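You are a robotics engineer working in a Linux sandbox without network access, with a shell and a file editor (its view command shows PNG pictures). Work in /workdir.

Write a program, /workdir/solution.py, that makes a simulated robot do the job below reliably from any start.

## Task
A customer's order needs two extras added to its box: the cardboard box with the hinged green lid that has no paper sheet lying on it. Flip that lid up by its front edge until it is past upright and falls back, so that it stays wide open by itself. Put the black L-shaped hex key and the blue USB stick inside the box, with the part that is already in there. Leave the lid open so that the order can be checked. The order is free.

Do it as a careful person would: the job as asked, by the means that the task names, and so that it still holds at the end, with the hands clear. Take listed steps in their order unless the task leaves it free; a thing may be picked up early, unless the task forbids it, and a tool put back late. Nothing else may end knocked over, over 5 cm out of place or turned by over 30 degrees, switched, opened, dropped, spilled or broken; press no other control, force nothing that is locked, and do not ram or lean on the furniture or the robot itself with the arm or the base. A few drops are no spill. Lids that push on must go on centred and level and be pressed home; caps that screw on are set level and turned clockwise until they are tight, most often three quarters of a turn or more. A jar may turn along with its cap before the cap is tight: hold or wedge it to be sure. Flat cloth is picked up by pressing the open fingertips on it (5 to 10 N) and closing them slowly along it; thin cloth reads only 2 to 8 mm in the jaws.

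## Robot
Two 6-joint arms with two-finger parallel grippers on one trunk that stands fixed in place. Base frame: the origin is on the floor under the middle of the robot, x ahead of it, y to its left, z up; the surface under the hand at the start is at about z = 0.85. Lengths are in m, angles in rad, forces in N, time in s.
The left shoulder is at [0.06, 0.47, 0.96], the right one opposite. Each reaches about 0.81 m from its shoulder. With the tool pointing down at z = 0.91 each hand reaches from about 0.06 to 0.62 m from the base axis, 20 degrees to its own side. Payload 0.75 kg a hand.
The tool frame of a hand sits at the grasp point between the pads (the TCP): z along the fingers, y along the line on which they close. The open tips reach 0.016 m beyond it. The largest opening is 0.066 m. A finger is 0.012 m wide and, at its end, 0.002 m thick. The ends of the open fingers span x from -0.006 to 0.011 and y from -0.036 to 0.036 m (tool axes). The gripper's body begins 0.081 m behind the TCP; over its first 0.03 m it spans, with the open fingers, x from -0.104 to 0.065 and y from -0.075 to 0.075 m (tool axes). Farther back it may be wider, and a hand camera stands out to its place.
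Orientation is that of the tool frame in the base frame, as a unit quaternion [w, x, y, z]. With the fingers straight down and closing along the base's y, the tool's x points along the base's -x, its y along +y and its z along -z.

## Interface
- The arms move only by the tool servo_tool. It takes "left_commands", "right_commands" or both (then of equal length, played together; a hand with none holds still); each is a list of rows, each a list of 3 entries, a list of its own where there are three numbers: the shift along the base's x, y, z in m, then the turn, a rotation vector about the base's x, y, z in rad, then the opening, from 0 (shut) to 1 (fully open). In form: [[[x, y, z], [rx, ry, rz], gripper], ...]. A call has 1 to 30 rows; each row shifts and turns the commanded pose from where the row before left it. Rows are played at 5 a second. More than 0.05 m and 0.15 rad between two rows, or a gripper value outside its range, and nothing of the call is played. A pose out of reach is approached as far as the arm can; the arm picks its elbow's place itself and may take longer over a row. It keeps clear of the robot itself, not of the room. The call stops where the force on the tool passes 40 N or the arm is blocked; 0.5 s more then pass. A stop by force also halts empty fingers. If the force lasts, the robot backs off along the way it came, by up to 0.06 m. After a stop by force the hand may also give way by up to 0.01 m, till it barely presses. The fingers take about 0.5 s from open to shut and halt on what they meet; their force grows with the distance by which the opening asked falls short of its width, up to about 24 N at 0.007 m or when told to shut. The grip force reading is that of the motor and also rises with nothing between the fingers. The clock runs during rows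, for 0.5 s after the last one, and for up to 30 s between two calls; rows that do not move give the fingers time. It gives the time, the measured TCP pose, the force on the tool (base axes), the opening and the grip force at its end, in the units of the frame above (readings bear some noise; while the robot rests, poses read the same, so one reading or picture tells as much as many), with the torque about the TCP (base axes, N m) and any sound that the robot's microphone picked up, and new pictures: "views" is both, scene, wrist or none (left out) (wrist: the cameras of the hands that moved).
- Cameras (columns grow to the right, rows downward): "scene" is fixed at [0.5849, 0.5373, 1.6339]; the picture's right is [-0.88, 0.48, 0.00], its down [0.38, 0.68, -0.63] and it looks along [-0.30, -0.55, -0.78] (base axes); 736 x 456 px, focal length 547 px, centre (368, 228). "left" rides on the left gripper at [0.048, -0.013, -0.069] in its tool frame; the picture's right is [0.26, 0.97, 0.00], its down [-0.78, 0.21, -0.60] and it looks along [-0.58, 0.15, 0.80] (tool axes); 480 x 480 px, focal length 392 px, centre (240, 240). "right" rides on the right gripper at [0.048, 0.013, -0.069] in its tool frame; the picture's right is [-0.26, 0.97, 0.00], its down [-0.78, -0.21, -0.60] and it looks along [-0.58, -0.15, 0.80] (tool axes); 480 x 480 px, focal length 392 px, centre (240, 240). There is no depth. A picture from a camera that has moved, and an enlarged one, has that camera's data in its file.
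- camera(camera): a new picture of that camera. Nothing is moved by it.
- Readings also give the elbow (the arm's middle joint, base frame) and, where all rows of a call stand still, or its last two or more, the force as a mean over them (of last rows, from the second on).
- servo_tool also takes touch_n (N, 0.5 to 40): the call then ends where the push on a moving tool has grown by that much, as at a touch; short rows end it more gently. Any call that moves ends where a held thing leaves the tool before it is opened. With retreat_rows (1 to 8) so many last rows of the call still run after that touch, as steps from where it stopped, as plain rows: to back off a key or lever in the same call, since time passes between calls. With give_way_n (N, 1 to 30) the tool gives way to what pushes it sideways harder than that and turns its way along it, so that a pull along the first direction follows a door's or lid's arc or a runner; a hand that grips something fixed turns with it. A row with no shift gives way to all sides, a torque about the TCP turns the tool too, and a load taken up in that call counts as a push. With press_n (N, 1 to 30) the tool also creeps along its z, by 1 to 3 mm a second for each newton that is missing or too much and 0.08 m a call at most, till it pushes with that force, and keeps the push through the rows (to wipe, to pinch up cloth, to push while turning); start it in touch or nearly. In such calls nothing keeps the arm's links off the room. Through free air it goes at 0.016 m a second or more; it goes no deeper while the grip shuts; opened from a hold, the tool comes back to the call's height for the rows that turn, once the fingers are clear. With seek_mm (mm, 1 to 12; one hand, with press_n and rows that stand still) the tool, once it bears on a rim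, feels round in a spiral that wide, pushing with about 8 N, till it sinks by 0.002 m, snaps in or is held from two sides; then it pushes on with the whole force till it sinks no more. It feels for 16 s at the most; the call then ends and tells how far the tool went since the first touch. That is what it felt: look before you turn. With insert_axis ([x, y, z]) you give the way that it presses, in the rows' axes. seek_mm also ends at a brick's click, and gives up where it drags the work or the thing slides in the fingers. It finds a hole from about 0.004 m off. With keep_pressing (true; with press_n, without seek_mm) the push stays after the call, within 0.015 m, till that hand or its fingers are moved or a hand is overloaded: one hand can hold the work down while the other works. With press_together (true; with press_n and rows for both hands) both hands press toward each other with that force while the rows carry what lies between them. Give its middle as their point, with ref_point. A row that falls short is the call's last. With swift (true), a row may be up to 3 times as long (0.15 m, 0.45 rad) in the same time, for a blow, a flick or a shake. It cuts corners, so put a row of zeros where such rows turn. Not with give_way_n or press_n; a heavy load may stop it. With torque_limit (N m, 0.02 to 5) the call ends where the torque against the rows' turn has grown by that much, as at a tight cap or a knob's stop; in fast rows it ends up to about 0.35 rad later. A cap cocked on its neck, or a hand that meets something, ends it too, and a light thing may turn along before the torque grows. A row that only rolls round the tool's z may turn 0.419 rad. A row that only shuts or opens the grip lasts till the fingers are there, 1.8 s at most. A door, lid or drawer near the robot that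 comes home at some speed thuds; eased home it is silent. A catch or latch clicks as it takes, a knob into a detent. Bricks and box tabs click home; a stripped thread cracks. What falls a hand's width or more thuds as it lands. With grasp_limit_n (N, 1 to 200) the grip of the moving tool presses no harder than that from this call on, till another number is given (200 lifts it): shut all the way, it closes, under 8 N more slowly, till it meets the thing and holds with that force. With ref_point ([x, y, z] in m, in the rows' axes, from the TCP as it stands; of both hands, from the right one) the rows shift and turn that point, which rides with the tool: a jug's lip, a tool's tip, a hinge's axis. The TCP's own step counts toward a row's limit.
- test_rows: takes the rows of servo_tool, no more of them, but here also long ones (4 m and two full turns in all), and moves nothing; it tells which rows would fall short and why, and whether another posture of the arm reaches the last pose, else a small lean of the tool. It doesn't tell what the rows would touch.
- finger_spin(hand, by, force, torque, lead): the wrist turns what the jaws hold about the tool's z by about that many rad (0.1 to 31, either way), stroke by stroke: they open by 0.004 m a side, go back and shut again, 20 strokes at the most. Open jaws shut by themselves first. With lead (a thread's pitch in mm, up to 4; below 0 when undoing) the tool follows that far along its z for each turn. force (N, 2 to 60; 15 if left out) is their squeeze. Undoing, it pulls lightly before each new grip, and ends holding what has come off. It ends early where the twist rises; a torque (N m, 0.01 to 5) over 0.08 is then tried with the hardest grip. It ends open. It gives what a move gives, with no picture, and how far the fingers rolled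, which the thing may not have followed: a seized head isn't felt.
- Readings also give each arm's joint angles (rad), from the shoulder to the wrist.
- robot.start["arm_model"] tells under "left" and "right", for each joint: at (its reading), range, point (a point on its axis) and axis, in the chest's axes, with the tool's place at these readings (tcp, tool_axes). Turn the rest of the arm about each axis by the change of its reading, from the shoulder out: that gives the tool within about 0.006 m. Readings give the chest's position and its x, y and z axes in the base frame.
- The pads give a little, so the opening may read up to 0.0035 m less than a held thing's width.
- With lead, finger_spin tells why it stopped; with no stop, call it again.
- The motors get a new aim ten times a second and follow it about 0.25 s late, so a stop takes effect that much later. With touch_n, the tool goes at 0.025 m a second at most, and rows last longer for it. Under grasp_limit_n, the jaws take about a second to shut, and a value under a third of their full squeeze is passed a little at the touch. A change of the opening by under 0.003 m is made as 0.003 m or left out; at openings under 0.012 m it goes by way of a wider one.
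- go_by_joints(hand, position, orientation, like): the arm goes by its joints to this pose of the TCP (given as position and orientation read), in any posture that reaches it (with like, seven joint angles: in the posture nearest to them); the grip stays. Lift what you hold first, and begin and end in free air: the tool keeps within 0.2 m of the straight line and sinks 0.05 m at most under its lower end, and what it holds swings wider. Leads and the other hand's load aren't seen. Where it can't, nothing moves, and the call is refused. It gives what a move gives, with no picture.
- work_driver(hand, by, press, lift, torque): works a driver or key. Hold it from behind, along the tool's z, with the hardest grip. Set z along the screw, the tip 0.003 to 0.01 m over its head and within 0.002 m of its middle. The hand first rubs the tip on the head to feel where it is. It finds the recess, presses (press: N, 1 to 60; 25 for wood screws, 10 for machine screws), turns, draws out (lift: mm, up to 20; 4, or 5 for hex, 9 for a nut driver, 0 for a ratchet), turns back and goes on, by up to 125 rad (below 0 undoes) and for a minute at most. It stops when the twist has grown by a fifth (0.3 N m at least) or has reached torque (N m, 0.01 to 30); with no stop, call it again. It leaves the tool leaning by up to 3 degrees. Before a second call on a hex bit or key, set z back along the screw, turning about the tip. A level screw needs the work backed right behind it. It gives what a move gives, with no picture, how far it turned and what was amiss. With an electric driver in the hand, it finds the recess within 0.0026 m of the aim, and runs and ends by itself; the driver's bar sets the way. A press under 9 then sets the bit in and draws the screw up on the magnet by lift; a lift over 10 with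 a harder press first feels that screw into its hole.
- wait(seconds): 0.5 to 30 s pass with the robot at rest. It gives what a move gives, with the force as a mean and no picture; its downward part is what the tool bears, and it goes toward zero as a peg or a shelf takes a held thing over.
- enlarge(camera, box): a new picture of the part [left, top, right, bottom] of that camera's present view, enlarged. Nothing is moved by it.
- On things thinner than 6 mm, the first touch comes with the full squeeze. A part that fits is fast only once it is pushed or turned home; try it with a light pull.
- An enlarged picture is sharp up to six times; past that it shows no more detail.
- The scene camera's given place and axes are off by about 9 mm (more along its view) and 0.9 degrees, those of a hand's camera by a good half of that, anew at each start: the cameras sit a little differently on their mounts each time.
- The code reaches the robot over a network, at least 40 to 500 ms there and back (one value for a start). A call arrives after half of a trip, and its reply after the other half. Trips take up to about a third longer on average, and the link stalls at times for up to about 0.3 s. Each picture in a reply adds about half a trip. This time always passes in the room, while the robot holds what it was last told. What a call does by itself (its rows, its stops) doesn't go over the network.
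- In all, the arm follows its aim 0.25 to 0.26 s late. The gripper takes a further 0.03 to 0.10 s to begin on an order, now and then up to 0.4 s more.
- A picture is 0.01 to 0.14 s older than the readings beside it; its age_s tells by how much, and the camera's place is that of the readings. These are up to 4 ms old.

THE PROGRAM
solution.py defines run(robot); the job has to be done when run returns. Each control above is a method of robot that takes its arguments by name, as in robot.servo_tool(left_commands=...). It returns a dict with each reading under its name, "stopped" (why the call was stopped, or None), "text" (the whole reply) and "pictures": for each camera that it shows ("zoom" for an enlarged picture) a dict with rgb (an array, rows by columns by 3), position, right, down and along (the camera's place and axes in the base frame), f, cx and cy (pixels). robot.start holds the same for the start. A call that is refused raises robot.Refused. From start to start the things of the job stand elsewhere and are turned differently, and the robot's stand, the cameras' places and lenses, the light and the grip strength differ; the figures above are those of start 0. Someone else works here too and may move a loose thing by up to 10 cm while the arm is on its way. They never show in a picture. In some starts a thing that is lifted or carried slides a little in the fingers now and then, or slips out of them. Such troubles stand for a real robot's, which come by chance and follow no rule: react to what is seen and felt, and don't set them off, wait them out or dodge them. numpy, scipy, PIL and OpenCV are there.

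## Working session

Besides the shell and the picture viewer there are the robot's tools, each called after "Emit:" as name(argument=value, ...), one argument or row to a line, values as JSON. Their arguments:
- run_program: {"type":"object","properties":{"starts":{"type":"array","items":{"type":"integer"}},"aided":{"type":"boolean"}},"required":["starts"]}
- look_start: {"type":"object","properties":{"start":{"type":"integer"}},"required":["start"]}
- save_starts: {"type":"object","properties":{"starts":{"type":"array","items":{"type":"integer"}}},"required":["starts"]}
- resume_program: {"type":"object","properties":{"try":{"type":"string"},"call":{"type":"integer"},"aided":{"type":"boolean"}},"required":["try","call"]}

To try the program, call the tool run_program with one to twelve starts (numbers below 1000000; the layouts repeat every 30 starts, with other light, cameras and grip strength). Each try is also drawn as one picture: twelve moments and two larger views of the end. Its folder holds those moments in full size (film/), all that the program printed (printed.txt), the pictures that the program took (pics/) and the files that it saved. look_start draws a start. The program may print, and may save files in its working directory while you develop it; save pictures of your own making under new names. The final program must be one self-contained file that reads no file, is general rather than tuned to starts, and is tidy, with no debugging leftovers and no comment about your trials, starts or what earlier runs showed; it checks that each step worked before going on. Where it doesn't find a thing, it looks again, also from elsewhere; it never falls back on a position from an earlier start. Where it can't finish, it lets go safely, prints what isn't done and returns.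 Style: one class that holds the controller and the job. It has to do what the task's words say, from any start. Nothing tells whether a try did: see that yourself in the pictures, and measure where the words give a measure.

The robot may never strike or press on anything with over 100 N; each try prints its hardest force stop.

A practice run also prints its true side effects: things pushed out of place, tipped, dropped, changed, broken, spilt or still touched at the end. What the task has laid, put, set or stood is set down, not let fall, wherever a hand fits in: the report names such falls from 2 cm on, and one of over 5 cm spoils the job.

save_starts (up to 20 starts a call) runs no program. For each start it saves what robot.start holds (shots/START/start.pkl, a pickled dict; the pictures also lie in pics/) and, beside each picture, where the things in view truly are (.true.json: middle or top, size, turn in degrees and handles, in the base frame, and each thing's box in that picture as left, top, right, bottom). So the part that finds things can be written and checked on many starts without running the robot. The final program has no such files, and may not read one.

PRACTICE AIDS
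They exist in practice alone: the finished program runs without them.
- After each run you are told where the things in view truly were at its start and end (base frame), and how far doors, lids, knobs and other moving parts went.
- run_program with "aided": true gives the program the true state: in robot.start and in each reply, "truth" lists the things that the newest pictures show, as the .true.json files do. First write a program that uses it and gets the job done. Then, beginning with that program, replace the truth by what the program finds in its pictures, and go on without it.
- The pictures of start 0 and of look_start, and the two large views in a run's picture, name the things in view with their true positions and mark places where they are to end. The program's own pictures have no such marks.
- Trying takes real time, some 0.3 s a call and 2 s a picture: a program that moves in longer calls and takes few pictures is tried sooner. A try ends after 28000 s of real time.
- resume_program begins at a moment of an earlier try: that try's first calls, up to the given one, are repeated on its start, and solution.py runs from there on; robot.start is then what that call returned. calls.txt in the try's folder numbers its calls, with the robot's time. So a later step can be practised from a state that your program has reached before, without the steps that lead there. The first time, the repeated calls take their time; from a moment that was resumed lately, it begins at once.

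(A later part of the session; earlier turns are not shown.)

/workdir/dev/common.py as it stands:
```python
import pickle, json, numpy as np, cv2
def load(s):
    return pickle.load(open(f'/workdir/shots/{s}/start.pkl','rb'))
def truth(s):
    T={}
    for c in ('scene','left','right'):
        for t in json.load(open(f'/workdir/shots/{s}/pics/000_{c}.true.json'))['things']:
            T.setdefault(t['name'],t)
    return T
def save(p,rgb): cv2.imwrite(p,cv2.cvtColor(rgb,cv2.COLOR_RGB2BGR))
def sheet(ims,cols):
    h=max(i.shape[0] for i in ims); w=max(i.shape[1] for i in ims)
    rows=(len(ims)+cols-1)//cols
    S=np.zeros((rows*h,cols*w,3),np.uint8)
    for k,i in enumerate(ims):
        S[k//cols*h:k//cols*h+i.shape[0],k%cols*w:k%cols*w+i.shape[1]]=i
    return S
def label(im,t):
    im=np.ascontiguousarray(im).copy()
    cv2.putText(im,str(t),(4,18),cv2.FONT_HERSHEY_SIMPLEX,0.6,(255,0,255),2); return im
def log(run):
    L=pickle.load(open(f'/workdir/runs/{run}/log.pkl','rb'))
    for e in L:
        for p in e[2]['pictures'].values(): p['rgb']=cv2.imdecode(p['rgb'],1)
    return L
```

Emit:
run_program(
  starts=[26,27,28,29,39,46,52,55],
  aided=true,
)

```text
start 26: the program ran to its end; ended at 126 s after 90 calls; force stops 0; side effects: none; picture: runs/018_start26/film.png
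truly, at the start (base frame, m): large stock box lid middle [0.356, 0.0, 0.91], turned to -0.0 degrees (shut 0.0, open 165.0); hex key middle [0.423, 0.252, 0.852], turned -6.0 degrees; usb stick middle [0.341, -0.322, 0.854], turned 63.0 degrees; large stock box middle [0.36, 0.0, 0.88], turned -90.0 degrees; rubber stamp middle [0.53, -0.14, 0.889], turned -82.0 degrees; kitchen scale tare button middle [0.527, -0.029, 0.869], slid to -0.0 (shut 0.0, open 0.002); ink pad middle [0.59, -0.24, 0.858], turned -94.0 degrees; pen middle [0.59, 0.17, 0.855], turned -10.0 degrees; index card middle [0.53, -0.42, 0.851], turned -85.0 degrees; demo flyer middle [0.385, 0.42, 0.85], its own corners [[0.3, 0.323, 0.85], [0.448, 0.308, 0.85], [0.47, 0.517, 0.85], [0.322, 0.532, 0.85]], 100% lying open; kitchen scale middle [0.61, 0.03, 0.859], turned -87.0 degrees
truly, at the end (base frame, m): large stock box lid middle [0.486, -0.009, 0.929], turned to 164.9 degrees (shut 0.0, open 165.0); hex key middle [0.389, 0.003, 0.889], turned -91.0 degrees; large stock box top [0.373, -0.004, 0.852], turned -92.0 degrees; usb stick middle [0.349, -0.005, 0.892], turned 88.0 degrees; demo flyer middle [0.385, 0.42, 0.85], its own corners [[0.3, 0.323, 0.85], [0.448, 0.308, 0.85], [0.47, 0.517, 0.85], [0.322, 0.532, 0.85]], 100% lying open; lid middle [0.54, -0.56, 1.06], turned -70.0 degrees; index card middle [0.53, -0.42, 0.851], turned -85.0 degrees; rubber stamp middle [0.53, -0.14, 0.889], turned -82.0 degrees; ink pad middle [0.59, -0.24, 0.858], turned -94.0 degrees; water bottle middle [0.54, -0.56, 0.956], turned -70.0 degrees; grey laptop right key middle [0.625, 0.323, 0.873], slid to -0.0 (shut 0.0, open 0.002); large guide block middle [0.372, -0.004, 0.87], turned -90.0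 degrees; large stock box middle [0.373, -0.004, 0.88], turned -92.0 degrees; pen middle [0.59, 0.17, 0.855], turned -10.0 degrees; grey laptop shift key middle [0.642, 0.357, 0.873], slid to -0.0 (shut 0.0, open 0.002); grey laptop space key middle [0.623, 0.472, 0.873], slid to -0.0 (shut 0.0, open 0.002)
truly, parts that move: large stock box lid turns from 0 (shut) to 165 (open) degrees: -0 at the start, -0 to 164.9 on the way, 164.9 at the end; kitchen scale tare button slides from 0 (shut) to 2 (open) mm: -0 at the start, -0 to -0 on the way, -0 at the end; grey laptop ctrl key slides from 0 (shut) to 2 (open) mm: -0 at the start, -0 to -0 on the way, -0 at the end; grey laptop alt key slides from 0 (shut) to 2 (open) mm: -0 at the start, -0 to -0 on the way, -0 at the end; grey laptop left key slides from 0 (shut) to 2 (open) mm: -0 at the start, -0 to -0 on the way, -0 at the end; grey laptop up key slides from 0 (shut) to 2 (open) mm: -0 at the start, -0 to -0 on the way, -0 at the end; grey laptop down key slides from 0 (shut) to 2 (open) mm: -0 at the start, -0 to -0 on the way, -0 at the end; grey laptop space key slides from 0 (shut) to 2 (open) mm: -0 at the start, -0 to -0 on the way, -0 at the end

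start 27: the program ran to its end; ended at 134 s after 102 calls; force stops 0; side effects: none; picture: runs/018_start27/film.png
truly, at the start (base frame, m): large stock box lid middle [0.356, 0.05, 0.91], turned to -0.0 degrees (shut 0.0, open 165.0); hex key middle [0.339, 0.249, 0.852], turned -120.0 degrees; usb stick middle [0.433, -0.19, 0.854], turned 39.0 degrees; large stock box middle [0.36, 0.05, 0.88], turned -90.0 degrees; rubber stamp middle [0.53, -0.09, 0.889], turned -82.0 degrees; kitchen scale tare button middle [0.527, 0.02, 0.869], slid to -0.0 (shut 0.0, open 0.002); demo flyer middle [0.385, 0.47, 0.85], its own corners [[0.301, 0.373, 0.85], [0.448, 0.358, 0.85], [0.47, 0.567, 0.85], [0.322, 0.582, 0.85]], 100% lying open; pen middle [0.59, 0.22, 0.855], turned -10.0 degrees; ink pad middle [0.59, -0.19, 0.858], turned -94.0 degrees; kitchen scale middle [0.61, 0.08, 0.859], turned -87.0 degrees; grey laptop right key middle [0.625, 0.373, 0.873], slid to -0.0 (shut 0.0, open 0.002); grey laptop down key middle [0.625, 0.391, 0.873], slid to -0.0 (shut 0.0, open 0.002)
truly, at the end (base frame, m): large stock box lid middle [0.476, 0.049, 0.929], turned to 165.0 degrees (shut 0.0, open 165.0); hex key middle [0.379, 0.055, 0.89], turned -91.0 degrees; usb stick middle [0.334, 0.045, 0.892], turned 91.0 degrees; demo flyer middle [0.385, 0.47, 0.85], its own corners [[0.301, 0.373, 0.85], [0.448, 0.358, 0.85], [0.47, 0.567, 0.85], [0.322, 0.582, 0.85]], 100% lying open; index card middle [0.53, -0.37, 0.851], turned -85.0 degrees; rubber stamp middle [0.53, -0.09, 0.889], turned -82.0 degrees; ink pad middle [0.59, -0.19, 0.858], turned -94.0 degrees; water bottle middle [0.54, -0.51, 0.956], turned -70.0 degrees; large stock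 box middle [0.363, 0.048, 0.88], turned -89.0 degrees; large guide block middle [0.363, 0.049, 0.87], turned -87.0 degrees; grey laptop right key middle [0.625, 0.373, 0.873], slid to -0.0 (shut 0.0, open 0.002); pen middle [0.59, 0.22, 0.855], turned -10.0 degrees; grey laptop shift key middle [0.642, 0.407, 0.873], slid to -0.0 (shut 0.0, open 0.002); grey laptop space key middle [0.623, 0.522, 0.873], slid to -0.0 (shut 0.0, open 0.002); grey laptop enter key middle [0.66, 0.402, 0.873], slid to -0.0 (shut 0.0, open 0.002); kitchen scale tare button middle [0.527, 0.02, 0.869], slid to -0.0 (shut 0.0, open 0.002)
truly, parts that move: large stock box lid turns from 0 (shut) to 165 (open) degrees: -0 at the start, -0 to 165 on the way, 165 at the end; kitchen scale tare button slides from 0 (shut) to 2 (open) mm: -0 at the start, -0 to -0 on the way, -0 at the end; grey laptop right key slides from 0 (shut) to 2 (open) mm: -0 at the start, -0 to -0 on the way, -0 at the end; grey laptop down key slides from 0 (shut) to 2 (open) mm: -0 at the start, -0 to -0 on the way, -0 at the end; grey laptop up key slides from 0 (shut) to 2 (open) mm: -0 at the start, -0 to -0 on the way, -0 at the end; grey laptop left key slides from 0 (shut) to 2 (open) mm: -0 at the start, -0 to -0 on the way, -0 at the end; grey laptop ctrl key slides from 0 (shut) to 2 (open) mm: -0 at the start, -0 to -0 on the way, -0 at the end; grey laptop alt key slides from 0 (shut) to 2 (open) mm: -0 at the start, -0 to -0 on the way, -0 at the end

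start 28: the program ran to its end; ended at 144 s after 83 calls; force stops 0; side effects: none; picture: runs/018_start28/film.png
truly, at the start (base frame, m): large stock box lid middle [0.356, 0.1, 0.91], turned to -0.0 degrees (shut 0.0, open 165.0); hex key middle [0.343, 0.269, 0.852], turned 148.0 degrees; usb stick middle [0.334, -0.032, 0.854], turned 20.0 degrees; large stock box middle [0.36, 0.1, 0.88], turned -90.0 degrees; rubber stamp middle [0.53, -0.04, 0.889], turned -82.0 degrees; kitchen scale tare button middle [0.527, 0.07, 0.869], slid to -0.0 (shut 0.0, open 0.002); demo flyer middle [0.385, 0.52, 0.85], its own corners [[0.301, 0.423, 0.85], [0.448, 0.408, 0.85], [0.47, 0.617, 0.85], [0.323, 0.632, 0.85]], 100% lying open; ink pad middle [0.59, -0.14, 0.858], turned -94.0 degrees; pen middle [0.59, 0.27, 0.855], turned -10.0 degrees; grey laptop right key middle [0.625, 0.423, 0.873], slid to -0.0 (shut 0.0, open 0.002); index card middle [0.53, -0.32, 0.851], turned -85.0 degrees; kitchen scale middle [0.61, 0.13, 0.859], turned -87.0 degrees
truly, at the end (base frame, m): large stock box lid middle [0.485, 0.096, 0.93], turned to 163.0 degrees (shut 0.0, open 165.0); hex key middle [0.393, 0.084, 0.89], turned 88.0 degrees; large stock box top [0.373, 0.098, 0.852], turned -91.0 degrees; usb stick middle [0.346, 0.094, 0.892], turned 90.0 degrees; demo flyer middle [0.385, 0.52, 0.85], its own corners [[0.301, 0.423, 0.85], [0.448, 0.408, 0.85], [0.47, 0.617, 0.85], [0.323, 0.632, 0.85]], 100% lying open; index card middle [0.53, -0.32, 0.851], turned -85.0 degrees; rubber stamp middle [0.53, -0.04, 0.889], turned -82.0 degrees; ink pad middle [0.59, -0.14, 0.858], turned -94.0 degrees; water bottle middle [0.54, -0.46, 0.956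], turned -70.0 degrees; grey laptop right key middle [0.625, 0.423, 0.873], slid to -0.0 (shut 0.0, open 0.002); pen middle [0.59, 0.27, 0.855], turned -10.0 degrees; large guide block middle [0.371, 0.098, 0.87], turned -89.0 degrees; large stock box middle [0.373, 0.098, 0.88], turned -91.0 degrees; grey laptop shift key middle [0.642, 0.457, 0.873], slid to -0.0 (shut 0.0, open 0.002); grey laptop enter key middle [0.66, 0.452, 0.873], slid to -0.0 (shut 0.0, open 0.002); grey laptop space key middle [0.623, 0.572, 0.873], slid to -0.0 (shut 0.0, open 0.002)
truly, parts that move: large stock box lid turns from 0 (shut) to 165 (open) degrees: -0 at the start, -0 to 163 on the way, 163 at the end; kitchen scale tare button slides from 0 (shut) to 2 (open) mm: -0 at the start, -0 to -0 on the way, -0 at the end; grey laptop right key slides from 0 (shut) to 2 (open) mm: -0 at the start, -0 to -0 on the way, -0 at the end; grey laptop down key slides from 0 (shut) to 2 (open) mm: -0 at the start, -0 to -0 on the way, -0 at the end; grey laptop up key slides from 0 (shut) to 2 (open) mm: -0 at the start, -0 to -0 on the way, -0 at the end; grey laptop left key slides from 0 (shut) to 2 (open) mm: -0 at the start, -0 to -0 on the way, -0 at the end; grey laptop ctrl key slides from 0 (shut) to 2 (open) mm: -0 at the start, -0 to -0 on the way, -0 at the end; grey laptop shift key slides from 0 (shut) to 2 (open) mm: -0 at the start, -0 to -0 on the way, -0 at the end

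start 29: the program ran to its end; ended at 155 s after 105 calls; force stops 0; side effects: none; picture: runs/018_start29/film.png
truly, at the start (base frame, m): large stock box lid middle [0.356, 0.05, 0.91], turned to -0.0 degrees (shut 0.0, open 165.0); hex key middle [0.432, 0.264, 0.852], turned 97.0 degrees; usb stick middle [0.348, -0.185, 0.854], turned -125.0 degrees; large stock box middle [0.36, 0.05, 0.88], turned -90.0 degrees; rubber stamp middle [0.53, -0.09, 0.889], turned -82.0 degrees; kitchen scale tare button middle [0.527, 0.02, 0.869], slid to -0.0 (shut 0.0, open 0.002); pen middle [0.59, 0.22, 0.855], turned -10.0 degrees; ink pad middle [0.59, -0.19, 0.858], turned -94.0 degrees; kitchen scale middle [0.61, 0.08, 0.859], turned -87.0 degrees; demo flyer middle [0.385, 0.47, 0.85], its own corners [[0.301, 0.373, 0.85], [0.448, 0.358, 0.85], [0.47, 0.567, 0.85], [0.322, 0.582, 0.85]], 100% lying open
truly, at the end (base frame, m): large stock box lid middle [0.481, 0.048, 0.933], turned to 160.6 degrees (shut 0.0, open 165.0); hex key middle [0.384, 0.034, 0.89], turned 91.0 degrees; usb stick middle [0.347, 0.035, 0.892], turned -91.0 degrees; demo flyer middle [0.385, 0.47, 0.85], its own corners [[0.301, 0.373, 0.85], [0.448, 0.358, 0.85], [0.47, 0.567, 0.85], [0.322, 0.582, 0.85]], 100% lying open; index card middle [0.53, -0.37, 0.851], turned -85.0 degrees; rubber stamp middle [0.53, -0.09, 0.889], turned -82.0 degrees; ink pad middle [0.59, -0.19, 0.858], turned -94.0 degrees; water bottle middle [0.54, -0.51, 0.956], turned -70.0 degrees; grey laptop right key middle [0.625, 0.373, 0.873], slid to -0.0 (shut 0.0, open 0.002); large guide block middle [0.369, 0.049, 0.87], turned -88.0 degrees; large stock box middle [0.37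, 0.049, 0.88], turned -90.0 degrees; pen middle [0.59, 0.22, 0.855], turned -10.0 degrees; grey laptop shift key middle [0.642, 0.407, 0.873], slid to -0.0 (shut 0.0, open 0.002); grey laptop enter key middle [0.66, 0.402, 0.873], slid to -0.0 (shut 0.0, open 0.002); grey laptop space key middle [0.623, 0.522, 0.873], slid to -0.0 (shut 0.0, open 0.002); kitchen scale tare button middle [0.527, 0.02, 0.869], slid to -0.0 (shut 0.0, open 0.002)
truly, parts that move: large stock box lid turns from 0 (shut) to 165 (open) degrees: -0 at the start, -0 to 160.6 on the way, 160.6 at the end; kitchen scale tare button slides from 0 (shut) to 2 (open) mm: -0 at the start, -0 to -0 on the way, -0 at the end; grey laptop up key slides from 0 (shut) to 2 (open) mm: -0 at the start, -0 to -0 on the way, -0 at the end; grey laptop down key slides from 0 (shut) to 2 (open) mm: -0 at the start, -0 to -0 on the way, -0 at the end; grey laptop left key slides from 0 (shut) to 2 (open) mm: -0 at the start, -0 to -0 on the way, -0 at the end; grey laptop right key slides from 0 (shut) to 2 (open) mm: -0 at the start, -0 to -0 on the way, -0 at the end; grey laptop ctrl key slides from 0 (shut) to 2 (open) mm: -0 at the start, -0 to -0 on the way, -0 at the end; grey laptop shift key slides from 0 (shut) to 2 (open) mm: -0 at the start, -0 to -0 on the way, -0 at the end

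start 39: the program ran to its end; ended at 150 s after 107 calls; force stops 0; side effects: none; picture: runs/018_start39/film.png
truly, at the start (base frame, m): large stock box lid middle [0.306, 0.1, 0.91], turned to -0.0 degrees (shut 0.0, open 165.0); hex key middle [0.31, 0.37, 0.852], turned -12.0 degrees; usb stick middle [0.356, -0.181, 0.854], turned -32.0 degrees; lid middle [0.49, -0.46, 1.06], turned -70.0 degrees; water bottle middle [0.49, -0.46, 0.956], turned -70.0 degrees; large stock box middle [0.31, 0.1, 0.88], turned -90.0 degrees; pen middle [0.54, 0.27, 0.855], turned -10.0 degrees; kitchen scale tare button middle [0.477, 0.071, 0.869], slid to -0.0 (shut 0.0, open 0.002); demo flyer middle [0.335, 0.52, 0.85], its own corners [[0.25, 0.423, 0.85], [0.398, 0.408, 0.85], [0.42, 0.617, 0.85], [0.272, 0.632, 0.85]], 100% lying open; kitchen scale middle [0.56, 0.13, 0.859], turned -87.0 degrees; grey laptop right key middle [0.575, 0.423, 0.873], slid to -0.0 (shut 0.0, open 0.002); index card middle [0.48, -0.32, 0.851], turned -85.0 degrees; grey laptop down key middle [0.575, 0.441, 0.873], slid to -0.0 (shut 0.0, open 0.002); grey laptop end key middle [0.592, 0.423, 0.873], slid to -0.0 (shut 0.0, open 0.002); grey laptop up key middle [0.574, 0.459, 0.873], slid to -0.0 (shut 0.0, open 0.002); grey laptop pgdn key middle [0.61, 0.423, 0.873], slid to -0.0 (shut 0.0, open 0.002)
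truly, at the end (base frame, m): large stock box lid middle [0.437, 0.091, 0.929], turned to 165.0 degrees (shut 0.0, open 165.0); hex key middle [0.332, 0.104, 0.89], turned -94.0 degrees; usb stick middle [0.299, 0.084, 0.892], turned -94.0 degrees; demo flyer middle [0.335, 0.52, 0.85], its own corners [[0.25, 0.423, 0.85], [0.398, 0.408, 0.85], [0.42, 0.617, 0.85], [0.272, 0.632, 0.85]], 100% lying open; lid middle [0.49, -0.46, 1.06], turned -70.0 degrees; index card middle [0.48, -0.32, 0.851], turned -85.0 degrees; rubber stamp middle [0.48, -0.04, 0.889], turned -82.0 degrees; ink pad middle [0.54, -0.14, 0.858], turned -94.0 degrees; water bottle middle [0.49, -0.46, 0.956], turned -70.0 degrees; grey laptop right key middle [0.575, 0.423, 0.873], slid to -0.0 (shut 0.0, open 0.002); grey laptop down key middle [0.575, 0.441, 0.873], slid to -0.0 (shut 0.0, open 0.002); large guide block middle [0.325, 0.099, 0.87], turned -92.0 degrees; large stock box middle [0.324, 0.099, 0.88], turned -94.0 degrees; pen middle [0.54, 0.27, 0.855], turned -10.0 degrees; grey laptop end key middle [0.592, 0.423, 0.873], slid to -0.0 (shut 0.0, open 0.002); grey laptop shift key middle [0.592, 0.457, 0.873], slid to -0.0 (shut 0.0, open 0.002)
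truly, parts that move: large stock box lid turns from 0 (shut) to 165 (open) degrees: -0 at the start, -0 to 165 on the way, 165 at the end; kitchen scale tare button slides from 0 (shut) to 2 (open) mm: -0 at the start, -0 to -0 on the way, -0 at the end; grey laptop right key slides from 0 (shut) to 2 (open) mm: -0 at the start, -0 to -0 on the way, -0 at the end; grey laptop down key slides from 0 (shut) to 2 (open) mm: -0 at the start, -0 to -0 on the way, -0 at the end; grey laptop end key slides from 0 (shut) to 2 (open) mm: -0 at the start, -0 to -0 on the way, -0 at the end; grey laptop up key slides from 0 (shut) to 2 (open) mm: -0 at the start, -0 to -0 on the way, -0 at the end; grey laptop pgdn key slides from 0 (shut) to 2 (open) mm: -0 at the start, -0 to -0 on the way, -0 at the end; grey laptop left key slides from 0 (shut) to 2 (open) mm: -0 at the start, -0 to -0 on the way, -0 at the end

start 46: the program ran to its end; ended at 117 s after 84 calls; force stops 0; side effects: none; picture: runs/018_start46/film.png
truly, at the start (base frame, m): large stock box lid middle [0.356, 0.1, 0.91], turned to -0.0 degrees (shut 0.0, open 165.0); hex key middle [0.294, 0.326, 0.852], turned -104.0 degrees; usb stick middle [0.325, -0.202, 0.854], turned -8.0 degrees; lid middle [0.54, -0.46, 1.06], turned -70.0 degrees; water bottle middle [0.54, -0.46, 0.956], turned -70.0 degrees; large stock box middle [0.36, 0.1, 0.88], turned -90.0 degrees; demo flyer middle [0.385, 0.52, 0.85], its own corners [[0.3, 0.423, 0.85], [0.448, 0.408, 0.85], [0.47, 0.617, 0.85], [0.322, 0.632, 0.85]], 100% lying open; index card middle [0.53, -0.32, 0.851], turned -85.0 degrees; pen middle [0.59, 0.27, 0.855], turned -10.0 degrees; kitchen scale tare button middle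 [0.527, 0.071, 0.869], slid to -0.0 (shut 0.0, open 0.002)
truly, at the end (base frame, m): large stock box lid middle [0.48, 0.097, 0.929], turned to 164.5 degrees (shut 0.0, open 165.0); hex key middle [0.383, 0.107, 0.89], turned -90.0 degrees; usb stick middle [0.339, 0.078, 0.892], turned -85.0 degrees; demo flyer middle [0.385, 0.52, 0.85], its own corners [[0.3, 0.423, 0.85], [0.448, 0.408, 0.85], [0.47, 0.617, 0.85], [0.322, 0.632, 0.85]], 100% lying open; lid middle [0.54, -0.46, 1.06], turned -70.0 degrees; index card middle [0.53, -0.32, 0.851], turned -85.0 degrees; rubber stamp middle [0.53, -0.04, 0.889], turned -82.0 degrees; ink pad middle [0.59, -0.14, 0.858], turned -94.0 degrees; water bottle middle [0.54, -0.46, 0.956], turned -70.0 degrees; grey laptop right key middle [0.625, 0.423, 0.873], slid to -0.0 (shut 0.0, open 0.002); large guide block middle [0.369, 0.098, 0.87], turned -87.0 degrees; large stock box middle [0.368, 0.097, 0.88], turned -90.0 degrees; pen middle [0.59, 0.27, 0.855], turned -10.0 degrees; grey laptop end key middle [0.642, 0.423, 0.873], slid to -0.0 (shut 0.0, open 0.002); grey laptop shift key middle [0.642, 0.457, 0.873], slid to -0.0 (shut 0.0, open 0.002); grey laptop pgdn key middle [0.66, 0.423, 0.873], slid to -0.0 (shut 0.0, open 0.002)
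truly, parts that move: large stock box lid turns from 0 (shut) to 165 (open) degrees: -0 at the start, -0 to 164.5 on the way, 164.5 at the end; kitchen scale tare button slides from 0 (shut) to 2 (open) mm: -0 at the start, -0 to -0 on the way, -0 at the end; grey laptop right key slides from 0 (shut) to 2 (open) mm: -0 at the start, -0 to -0 on the way, -0 at the end; grey laptop down key slides from 0 (shut) to 2 (open) mm: -0 at the start, -0 to -0 on the way, -0 at the end; grey laptop up key slides from 0 (shut) to 2 (open) mm: -0 at the start, -0 to -0 on the way, -0 at the end; grey laptop left key slides from 0 (shut) to 2 (open) mm: -0 at the start, -0 to -0 on the way, -0 at the end; grey laptop ctrl key slides from 0 (shut) to 2 (open) mm: -0 at the start, -0 to -0 on the way, -0 at the end; grey laptop shift key slides from 0 (shut) to 2 (open) mm: -0 at the start, -0 to -0 on the way, -0 at the end

start 52: the program ran to its end; ended at 173 s after 120 calls; force stops 0; side effects: none; picture: runs/018_start52/film.png
truly, at the start (base frame, m): large stock box lid middle [0.356, 0.1, 0.91], turned to -0.0 degrees (shut 0.0, open 165.0); hex key middle [0.338, 0.298, 0.852], turned -129.0 degrees; usb stick middle [0.312, -0.05, 0.854], turned -55.0 degrees; lid middle [0.54, -0.46, 1.06], turned -70.0 degrees; demo flyer middle [0.385, 0.52, 0.85], its own corners [[0.3, 0.423, 0.85], [0.448, 0.408, 0.85], [0.47, 0.617, 0.85], [0.322, 0.632, 0.85]], 100% lying open; water bottle middle [0.54, -0.46, 0.956], turned -70.0 degrees; large stock box middle [0.36, 0.1, 0.88], turned -90.0 degrees; pen middle [0.59, 0.27, 0.855], turned -10.0 degrees; grey laptop right key middle [0.625, 0.423, 0.873], slid to -0.0 (shut 0.0, open 0.002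); grey laptop down key middle [0.625, 0.441, 0.873], slid to -0.0 (shut 0.0, open 0.002); grey laptop up key middle [0.624, 0.459, 0.873], slid to -0.0 (shut 0.0, open 0.002); grey laptop end key middle [0.642, 0.423, 0.873], slid to -0.0 (shut 0.0, open 0.002); grey laptop left key middle [0.624, 0.477, 0.873], slid to -0.0 (shut 0.0, open 0.002); grey laptop ctrl key middle [0.624, 0.494, 0.873], slid to -0.0 (shut 0.0, open 0.002); grey laptop shift key middle [0.642, 0.457, 0.873], slid to -0.0 (shut 0.0, open 0.002); index card middle [0.53, -0.32, 0.851], turned -85.0 degrees
truly, at the end (base frame, m): large stock box lid middle [0.486, 0.095, 0.928], turned to 165.0 degrees (shut 0.0, open 165.0); hex key middle [0.376, 0.115, 0.89], turned -86.0 degrees; large stock box top [0.374, 0.094, 0.852], turned -90.0 degrees; usb stick middle [0.343, 0.077, 0.892], turned -86.0 degrees; demo flyer middle [0.385, 0.52, 0.85], its own corners [[0.3, 0.423, 0.85], [0.448, 0.408, 0.85], [0.47, 0.617, 0.85], [0.322, 0.632, 0.85]], 100% lying open; lid middle [0.54, -0.46, 1.06], turned -70.0 degrees; index card middle [0.53, -0.32, 0.851], turned -85.0 degrees; rubber stamp middle [0.53, -0.04, 0.889], turned -82.0 degrees; ink pad middle [0.59, -0.14, 0.858], turned -94.0 degrees; water bottle middle [0.54, -0.46, 0.956], turned -70.0 degrees; large stock box middle [0.374, 0.094, 0.88], turned -90.0 degrees; large guide block middle [0.375, 0.094, 0.87], turned -88.0 degrees; pen middle [0.59, 0.27, 0.855], turned -10.0 degrees; grey laptop shift key middle [0.642, 0.457, 0.873], slid to -0.0 (shut 0.0, open 0.002); grey laptop enter key middle [0.66, 0.452, 0.873], slid to -0.0 (shut 0.0, open 0.002); grey laptop space key middle [0.623, 0.572, 0.873], slid to -0.0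 (shut 0.0, open 0.002)
truly, parts that move: large stock box lid turns from 0 (shut) to 165 (open) degrees: -0 at the start, -0 to 165 on the way, 165 at the end; grey laptop right key slides from 0 (shut) to 2 (open) mm: -0 at the start, -0 to -0 on the way, -0 at the end; grey laptop down key slides from 0 (shut) to 2 (open) mm: -0 at the start, -0 to -0 on the way, -0 at the end; grey laptop up key slides from 0 (shut) to 2 (open) mm: -0 at the start, -0 to -0 on the way, -0 at the end; grey laptop end key slides from 0 (shut) to 2 (open) mm: -0 at the start, -0 to -0 on the way, -0 at the end; grey laptop left key slides from 0 (shut) to 2 (open) mm: -0 at the start, -0 to -0 on the way, -0 at the end; grey laptop ctrl key slides from 0 (shut) to 2 (open) mm: -0 at the start, -0 to -0 on the way, -0 at the end; grey laptop shift key slides from 0 (shut) to 2 (open) mm: -0 at the start, -0 to -0 on the way, -0 at the end

start 55: the program ran to its end; ended at 153 s after 91 calls; force stops 0; side effects: none; picture: runs/018_start55/film.png
truly, at the start (base frame, m): large stock box lid middle [0.356, 0.05, 0.91], turned to -0.0 degrees (shut 0.0, open 165.0); hex key middle [0.339, 0.294, 0.852], turned -171.0 degrees; usb stick middle [0.443, -0.075, 0.854], turned 34.0 degrees; large stock box middle [0.36, 0.05, 0.88], turned -90.0 degrees; rubber stamp middle [0.53, -0.09, 0.889], turned -82.0 degrees; kitchen scale tare button middle [0.527, 0.021, 0.869], slid to -0.0 (shut 0.0, open 0.002); demo flyer middle [0.385, 0.47, 0.85], its own corners [[0.3, 0.373, 0.85], [0.448, 0.358, 0.85], [0.47, 0.567, 0.85], [0.322, 0.582, 0.85]], 100% lying open; ink pad middle [0.59, -0.19, 0.858], turned -94.0 degrees; pen middle [0.59, 0.22, 0.855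], turned -10.0 degrees; kitchen scale middle [0.61, 0.08, 0.859], turned -87.0 degrees
truly, at the end (base frame, m): large stock box lid middle [0.479, 0.051, 0.929], turned to 165.0 degrees (shut 0.0, open 165.0); hex key middle [0.385, 0.065, 0.89], turned -91.0 degrees; large stock box top [0.367, 0.051, 0.852], turned -90.0 degrees; usb stick middle [0.354, 0.05, 0.892], turned 87.0 degrees; demo flyer middle [0.385, 0.47, 0.85], its own corners [[0.3, 0.373, 0.85], [0.448, 0.358, 0.85], [0.47, 0.567, 0.85], [0.322, 0.582, 0.85]], 100% lying open; index card middle [0.53, -0.37, 0.851], turned -85.0 degrees; rubber stamp middle [0.53, -0.09, 0.889], turned -82.0 degrees; ink pad middle [0.59, -0.19, 0.858], turned -94.0 degrees; water bottle middle [0.54, -0.51, 0.956], turned -70.0 degrees; large guide block middle [0.366, 0.051, 0.87], turned -88.0 degrees; large stock box middle [0.367, 0.051, 0.88], turned -90.0 degrees; grey laptop right key middle [0.625, 0.373, 0.873], slid to -0.0 (shut 0.0, open 0.002); pen middle [0.59, 0.22, 0.855], turned -10.0 degrees; grey laptop end key middle [0.642, 0.373, 0.873], slid to -0.0 (shut 0.0, open 0.002); grey laptop shift key middle [0.642, 0.407, 0.873], slid to -0.0 (shut 0.0, open 0.002); kitchen scale tare button middle [0.527, 0.021, 0.869], slid to -0.0 (shut 0.0, open 0.002)
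truly, parts that move: large stock box lid turns from 0 (shut) to 165 (open) degrees: -0 at the start, -0 to 165 on the way, 165 at the end; kitchen scale tare button slides from 0 (shut) to 2 (open) mm: -0 at the start, -0 to -0 on the way, -0 at the end; grey laptop up key slides from 0 (shut) to 2 (open) mm: -0 at the start, -0 to -0 on the way, -0 at the end; grey laptop down key slides from 0 (shut) to 2 (open) mm: -0 at the start, -0 to -0 on the way, -0 at the end; grey laptop left key slides from 0 (shut) to 2 (open) mm: -0 at the start, -0 to -0 on the way, -0 at the end; grey laptop right key slides from 0 (shut) to 2 (open) mm: -0 at the start, -0 to -0 on the way, -0 at the end; grey laptop ctrl key slides from 0 (shut) to 2 (open) mm: -0 at the start, -0 to -0 on the way, -0 at the end; grey laptop alt key slides from 0 (shut) to 2 (open) mm: -0 at the start, -0 to -0 on the way, -0 at the end
```

```bash
cd /workdir; python dev/sum.py 018
```

```text
018_start26 TT [0.014] |  
018_start27 TT [0.027] | 66:pick USB stick moved 
018_start28 TT [0.013] |  
018_start29 TT [0.021] | 33:pick hex key moved; 73:nospot open ; 102:nospot open  
018_start39 FTT [0.019] | 42:STOP left tool; 42:carry hex key slipped out of fingers 
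018_start46 TT [0.018] |  
018_start52 TT [0.018] | 36:pick hex key moved; 53:pick hex key moved; 109:nospot open  
018_start55 TT [0.015] |  
```

```bash
cd /workdir; cat > dev/marg.py <<'E'
import sys,re,glob,collections,numpy as np
S=collections.defaultdict(list)
for d in sorted(sum([glob.glob('/workdir/runs/'+a+'*') for a in sys.argv[1:]],[])):
    try: T=open(d+'/dbg.txt').read().split('\n')
    except Exception: continue
    n=d.split('/')[-1].replace('_start',':'); inpick=inlift=False
    for k,l in enumerate(T):
        m=re.match(r'\[(\d+) \d+s\] (.*)',l)
        if not m: continue
        i,t=m.groups()
        sc=re.findall(r' s (-?[\d.]+) h',t.split('->',1)[-1] if not t.startswith('fit') else t.split(') ->')[-1])
        if t.startswith('> pick'): inpick=True
        if t.startswith('> lift_lid'): inlift=0.5
        if t.startswith('lift_lid') or t.startswith('! lift_lid'): inlift=False
        if t.startswith('spot') and sc: S['spot '+t.split(',')[1].strip()+(' watch' if '0.150' in t else '')].append((float(sc[0]),n+'/'+i))
        if t.startswith('fit') and inpick:
            inpick=False
            if 'no longer' not in T[k+1]: S['close '+t.split(',')[1].strip()].append((float(sc[0]),n+'/'+i))
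            else: S['~moved'].append((-float(sc[0]),n+'/'+i))
        elif t.startswith('fit') and inlift: S['lift %s'%inlift].append((float(sc[0]),n+'/'+i)); inlift+=1
        if t.startswith('lid_angle') and 'None' not in t: S['lid'].append((float(t.split('->')[-1]),n+'/'+i))
        if t.startswith('lid_angle') and 'None' in t: S['lid'].append((-1,n+'/'+i))
for k,v in sorted(S.items()):
    v.sort(); print(k,len(v),'med',v[len(v)//2][0],' '.join(f'{a}@{b}' for a,b in v[:4]))
E
python dev/marg.py 015 016 017 018; for x in 017_start23:27 017_start25:28 018_start29:73 018_start52:109; do grep -E "^\[${x#*:} " runs/${x%:*}/dbg.txt | grep 'fit' | sed -E 's/.*\) -> //' | head -2; done; grep -E '^\[(36|53) ' runs/018_start52/dbg.txt | cut -c1-220
cd dev; cat > t1.py <<'E'
from common import *
ims=[]
for r,i in (('017_start23',27),('017_start25',28),('018_start29',73),('018_start52',109)):
    p=log(r)[i][2]['pictures']; ims.append(cv2.resize(label(list(p.values())[0]['rgb'],r[-2:]),(320,320),interpolation=cv2.INTER_AREA))
save('/workdir/v/a.png',sheet(ims,4))
E
python t1.py
```

```text
close USB stick 31 med 0.67 0.57@017:25/65 0.6@018:26/69 0.61@018:55/68 0.63@016:15/62
close hex key 34 med 0.74 0.6@018:28/33 0.67@016:11/49 0.67@017:22/52 0.67@018:29/49
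lid 178 med 162.5 0.0@016:14/23 150.0@016:15/23 152.5@016:12/23 152.5@016:14/39
lift 0.5 33 med 0.89 0.82@018:52/9 0.84@016:12/9 0.84@017:22/9 0.85@015:8/10
lift 1.5 33 med 0.75 0.7@016:10/13 0.72@015:7/12 0.73@016:15/11 0.73@017:20/11
spot USB stick 49 med 0.77 0.61@016:16/112 0.65@018:27/75 0.71@016:15/59 0.71@017:19/76
spot box with the green lid 33 med 0.8 0.58@016:15/7 0.6@016:11/7 0.65@015:7/7 0.65@015:8/7
spot hex key 71 med 0.92 0.75@016:12/30 0.8@018:29/42 0.81@016:14/46 0.83@016:11/42
spot open box 178 med 0.92 0.85@017:20/22 0.85@017:23/55 0.86@017:22/22 0.87@015:8/28
spot open box watch 140 med 0.9 0.71@016:19/54 0.72@015:6/61 0.73@015:7/43 0.73@018:39/65
~moved 15 med -0.0 -0.31@015:5/78 -0.26@018:52/53 -0.15@018:52/36 -0.01@016:16/101
<[327.2 -50.5 847. ] yaw 2 tilt [-1.1 -1.7] s 0.38 h 0>  
<[435.7 143.7 853.9] yaw 11 tilt [-3.3 -2.7] s 0.35 h 0>  
<[388.4 -14.2 839.2] yaw 1 tilt [ 0.3 -0.3] s 0.29 h 0>  
<[390.5 121.5 836. ] yaw 2 tilt [-0.5 -1.3] s 0.58 h 0>  
<[377.7   2.  840.3] yaw 2 tilt [-5.2 -1.3] s 0.32 h 0>  
<[450.6  30.5 846. ] yaw 7 tilt [0.4 1.1] s 0.12 h 0>  
<[356.6 103.3 853.2] yaw -1 tilt [-7.9  1.8] s 0.37 h 0>  
<[210.5 -55.1 852.2] yaw -10 tilt [-1.7  8.1] s 0.26 h 1>  
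[36 51s] fit (view, hex key, <[316.9 310.8 848.6] yaw 226 tilt [-4.4  6. ] s 0.90 h 1>) -> <[323.3 301.7 853.2] yaw 227 tilt [-4.2  6.2] s 0.15 h 3>  
[36 51s] ! pick the hex key is no longer where it was  box[376.  95.] lid 165.0 hex[338. 298. 852.]t0 usb[312. -50. 854.]t0
[53 74s] fit (view, hex key, <[315.1 310.2 847. ] yaw 225 tilt [-4.3  6.3] s 0.95 h 0>) -> <[323.5 300.8 855.2] yaw 223 tilt [-4.3  6.3] s 0.26 h 3>  
[53 74s] ! pick the hex key is no longer where it was  box[376.  95.] lid 165.0 hex[338. 298. 852.]t0 usb[312. -50. 854.]t0
```

View /workdir/v/a.png

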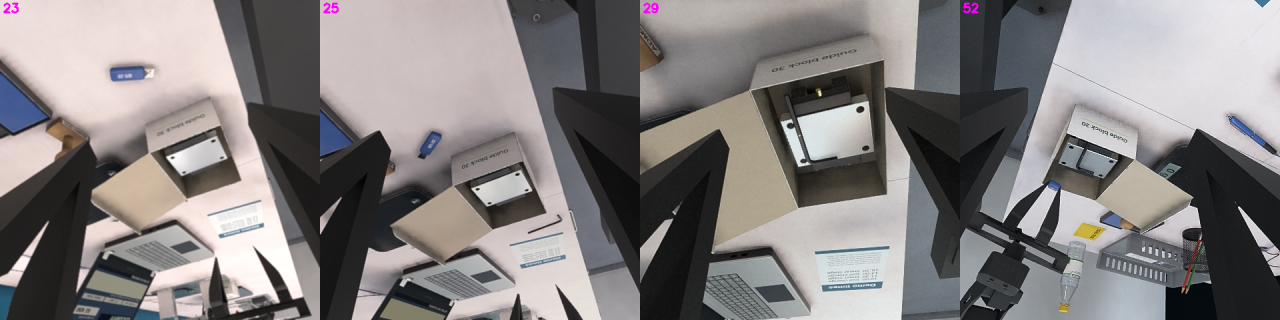

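```bash
cd /workdir; grep -E 'hex key' runs/018_start52/dbg.txt | grep -E '\] (fit|pick  )' | sed -E 's/fit \(view, hex key, //; s/ +/ /g' | cut -c1-170; grep -E '\] spot \(view, open box' runs/018_start52/dbg.txt | sed -E 's/.*-> //' | head -4; cd dev; cat > t1.py <<'E'
from common import *
L=log('018_start52'); ims=[]
idx=[i for i,e in enumerate(L) if e[0]=='camera' and e[1]['camera']=='left' and 30<=i<=72]
print(idx)
for i in (33,36,53,idx[-1]):
    p=L[i][2]['pictures']
    if p: ims.append(cv2.resize(label(list(p.values())[0]['rgb'],i),(320,320),interpolation=cv2.INTER_AREA))
save('/workdir/v/a.png',sheet(ims,4))
E
python t1.py
```

```text
[29 44s] <[320. 306.4 850. ] yaw 228 tilt [-4.6 5.7] s 0.75 h ->) -> <[318.5 310.5 848.7] yaw 226 tilt [-4.4 6.1] s 0.90 h 1> 
[29 44s] <[268. 278.4 850. ] yaw 20 tilt [-4.6 5.7] s 0.57 h ->) -> <[271.1 265.4 853. ] yaw 42 tilt [-4.6 5.5] s 0.28 h 0> 
[29 44s] <[336. 158.4 850. ] yaw 80 tilt [-4.6 5.7] s 0.54 h ->) -> <[338.9 163.2 853.3] yaw 84 tilt [-4.1 5.3] s 0.20 h 0> 
[29 44s] <[378. 190.4 850. ] yaw 264 tilt [-4.6 5.7] s 0.47 h ->) -> <[367.9 171.6 837.9] yaw 262 tilt [-5.9 5.8] s 0.28 h 0> 
[31 46s] <[314.5 314.5 850. ] yaw 228 tilt [-4.6 5.7] s 0.75 h ->) -> <[314.8 313.5 848.8] yaw 226 tilt [-4.6 5.8] s 0.91 h 1> 
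[31 46s] <[352.5 348.5 850. ] yaw 48 tilt [-4.6 5.7] s 0.54 h ->) -> <[360.8 360.6 849.6] yaw 46 tilt [-4.7 5.7] s 0.58 h 3> 
[31 46s] <[352.5 194.5 850. ] yaw 184 tilt [-4.6 5.7] s 0.48 h ->) -> <[357.6 197.5 850. ] yaw 178 tilt [-4.4 5.6] s 0.25 h 0> 
[33 48s] <[316.8 309.5 850. ] yaw 228 tilt [-4.6 5.7] s 0.75 h ->) -> <[316.9 310.8 848.6] yaw 226 tilt [-4.4 6. ] s 0.90 h 1> 
[33 48s] <[356.8 345.5 850. ] yaw 36 tilt [-4.6 5.7] s 0.55 h ->) -> <[364.4 356.9 849.9] yaw 45 tilt [-4.7 5.7] s 0.55 h 3> 
[33 48s] <[318.8 243.5 850. ] yaw 296 tilt [-4.6 5.7] s 0.50 h ->) -> <[330.7 242.6 847. ] yaw 313 tilt [-4.9 5.7] s 0.18 h 0> 
[36 51s] <[316.9 310.8 848.6] yaw 226 tilt [-4.4 6. ] s 0.90 h 1>) -> <[323.3 301.7 853.2] yaw 227 tilt [-4.2 6.2] s 0.15 h 3> 
[45 62s] <[318.9 312.8 850. ] yaw 228 tilt [-4.5 5.8] s 0.75 h ->) -> <[317.2 311.5 849.3] yaw 226 tilt [-4.4 6.1] s 0.90 h 1> 
[45 62s] <[312.9 262.8 850. ] yaw 124 tilt [-4.5 5.8] s 0.64 h ->) -> <[316.7 264.8 851.5] yaw 133 tilt [-3.5 6.5] s 0.30 h 1> 
[45 62s] <[356.9 346.8 850. ] yaw 36 tilt [-4.5 5.8] s 0.53 h ->) -> <[363.9 357.6 849.9] yaw 45 tilt [-4.5 5.9] s 0.55 h 3> 
[47 63s] <[315.2 313.5 850. ] yaw 228 tilt [-4.5 5.8] s 0.75 h ->) -> <[314.2 314.4 849.5] yaw 227 tilt [-4.4 6.1] s 0.91 h 1> 
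[47 63s] <[353.2 349.5 850. ] yaw 36 tilt [-4.5 5.8] s 0.55 h ->) -> <[359.9 361. 849.6] yaw 46 tilt [-4.6 5.9] s 0.57 h 3> 
[47 63s] <[357.2 195.5 850. ] yaw 184 tilt [-4.5 5.8] s 0.48 h ->) -> <[357.2 200.1 851.7] yaw 178 tilt [-4.2 5.7] s 0.24 h 0> 
[49 65s] <[318.2 312.4 850. ] yaw 228 tilt [-4.5 5.8] s 0.75 h ->) -> <[315.1 310.2 847. ] yaw 225 tilt [-4.3 6.3] s 0.95 h 0> 
[49 65s] <[312.2 262.4 850. ] yaw 120 tilt [-4.5 5.8] s 0.64 h ->) -> <[313.5 263.5 848.3] yaw 132 tilt [-3.4 6.7] s 0.31 h 1> 
[49 65s] <[358.2 348.4 850. ] yaw 36 tilt [-4.5 5.8] s 0.55 h ->) -> <[363.6 357.7 850. ] yaw 45 tilt [-4.5 5.9] s 0.55 h 3> 
[53 74s] <[315.1 310.2 847. ] yaw 225 tilt [-4.3 6.3] s 0.95 h 0>) -> <[323.5 300.8 855.2] yaw 223 tilt [-4.3 6.3] s 0.26 h 3> 
[62 90s] <[323.1 296.2 850. ] yaw 228 tilt [-4.4 5.7] s 0.99 h ->) -> <[327.1 297.6 849. ] yaw 225 tilt [-4.7 5.3] s 0.95 h 0> 
[62 90s] <[319.1 420.2 850. ] yaw 180 tilt [-4.4 5.7] s 0.69 h ->) -> <[318.7 412.1 862.4] yaw 172 tilt [-5.2 5.4] s 0.26 h 0> 
[62 90s] <[399.1 408.2 850. ] yaw 172 tilt [-4.4 5.7] s 0.61 h ->) -> <[379.3 387.7 870. ] yaw 171 tilt [-5.8 6.5] s 0.35 h 0> 
[66 95s] <[327.1 297.6 849. ] yaw 225 tilt [-4.7 5.3] s 0.95 h 0>) -> <[319.1 297. 856.9] yaw 223 tilt [-4.7 5.1] s 0.77 h 3> 
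<[371.5  94.4 841.9] yaw -3 tilt [-4.3  5.9] s 0.90 h 0>  
<[370.   92.6 841.6] yaw -3 tilt [-4.6  5.7] s 0.92 h 0>  
<[346.7 105.9 844.1] yaw 6 tilt [-0.8 -0.4] s 0.97 h 0>  
<[370.3  93.  842. ] yaw -3 tilt [-4.5  5.8] s 0.92 h 0>  
[31, 33, 36, 42, 45, 47, 49, 53, 59, 62, 66]
```

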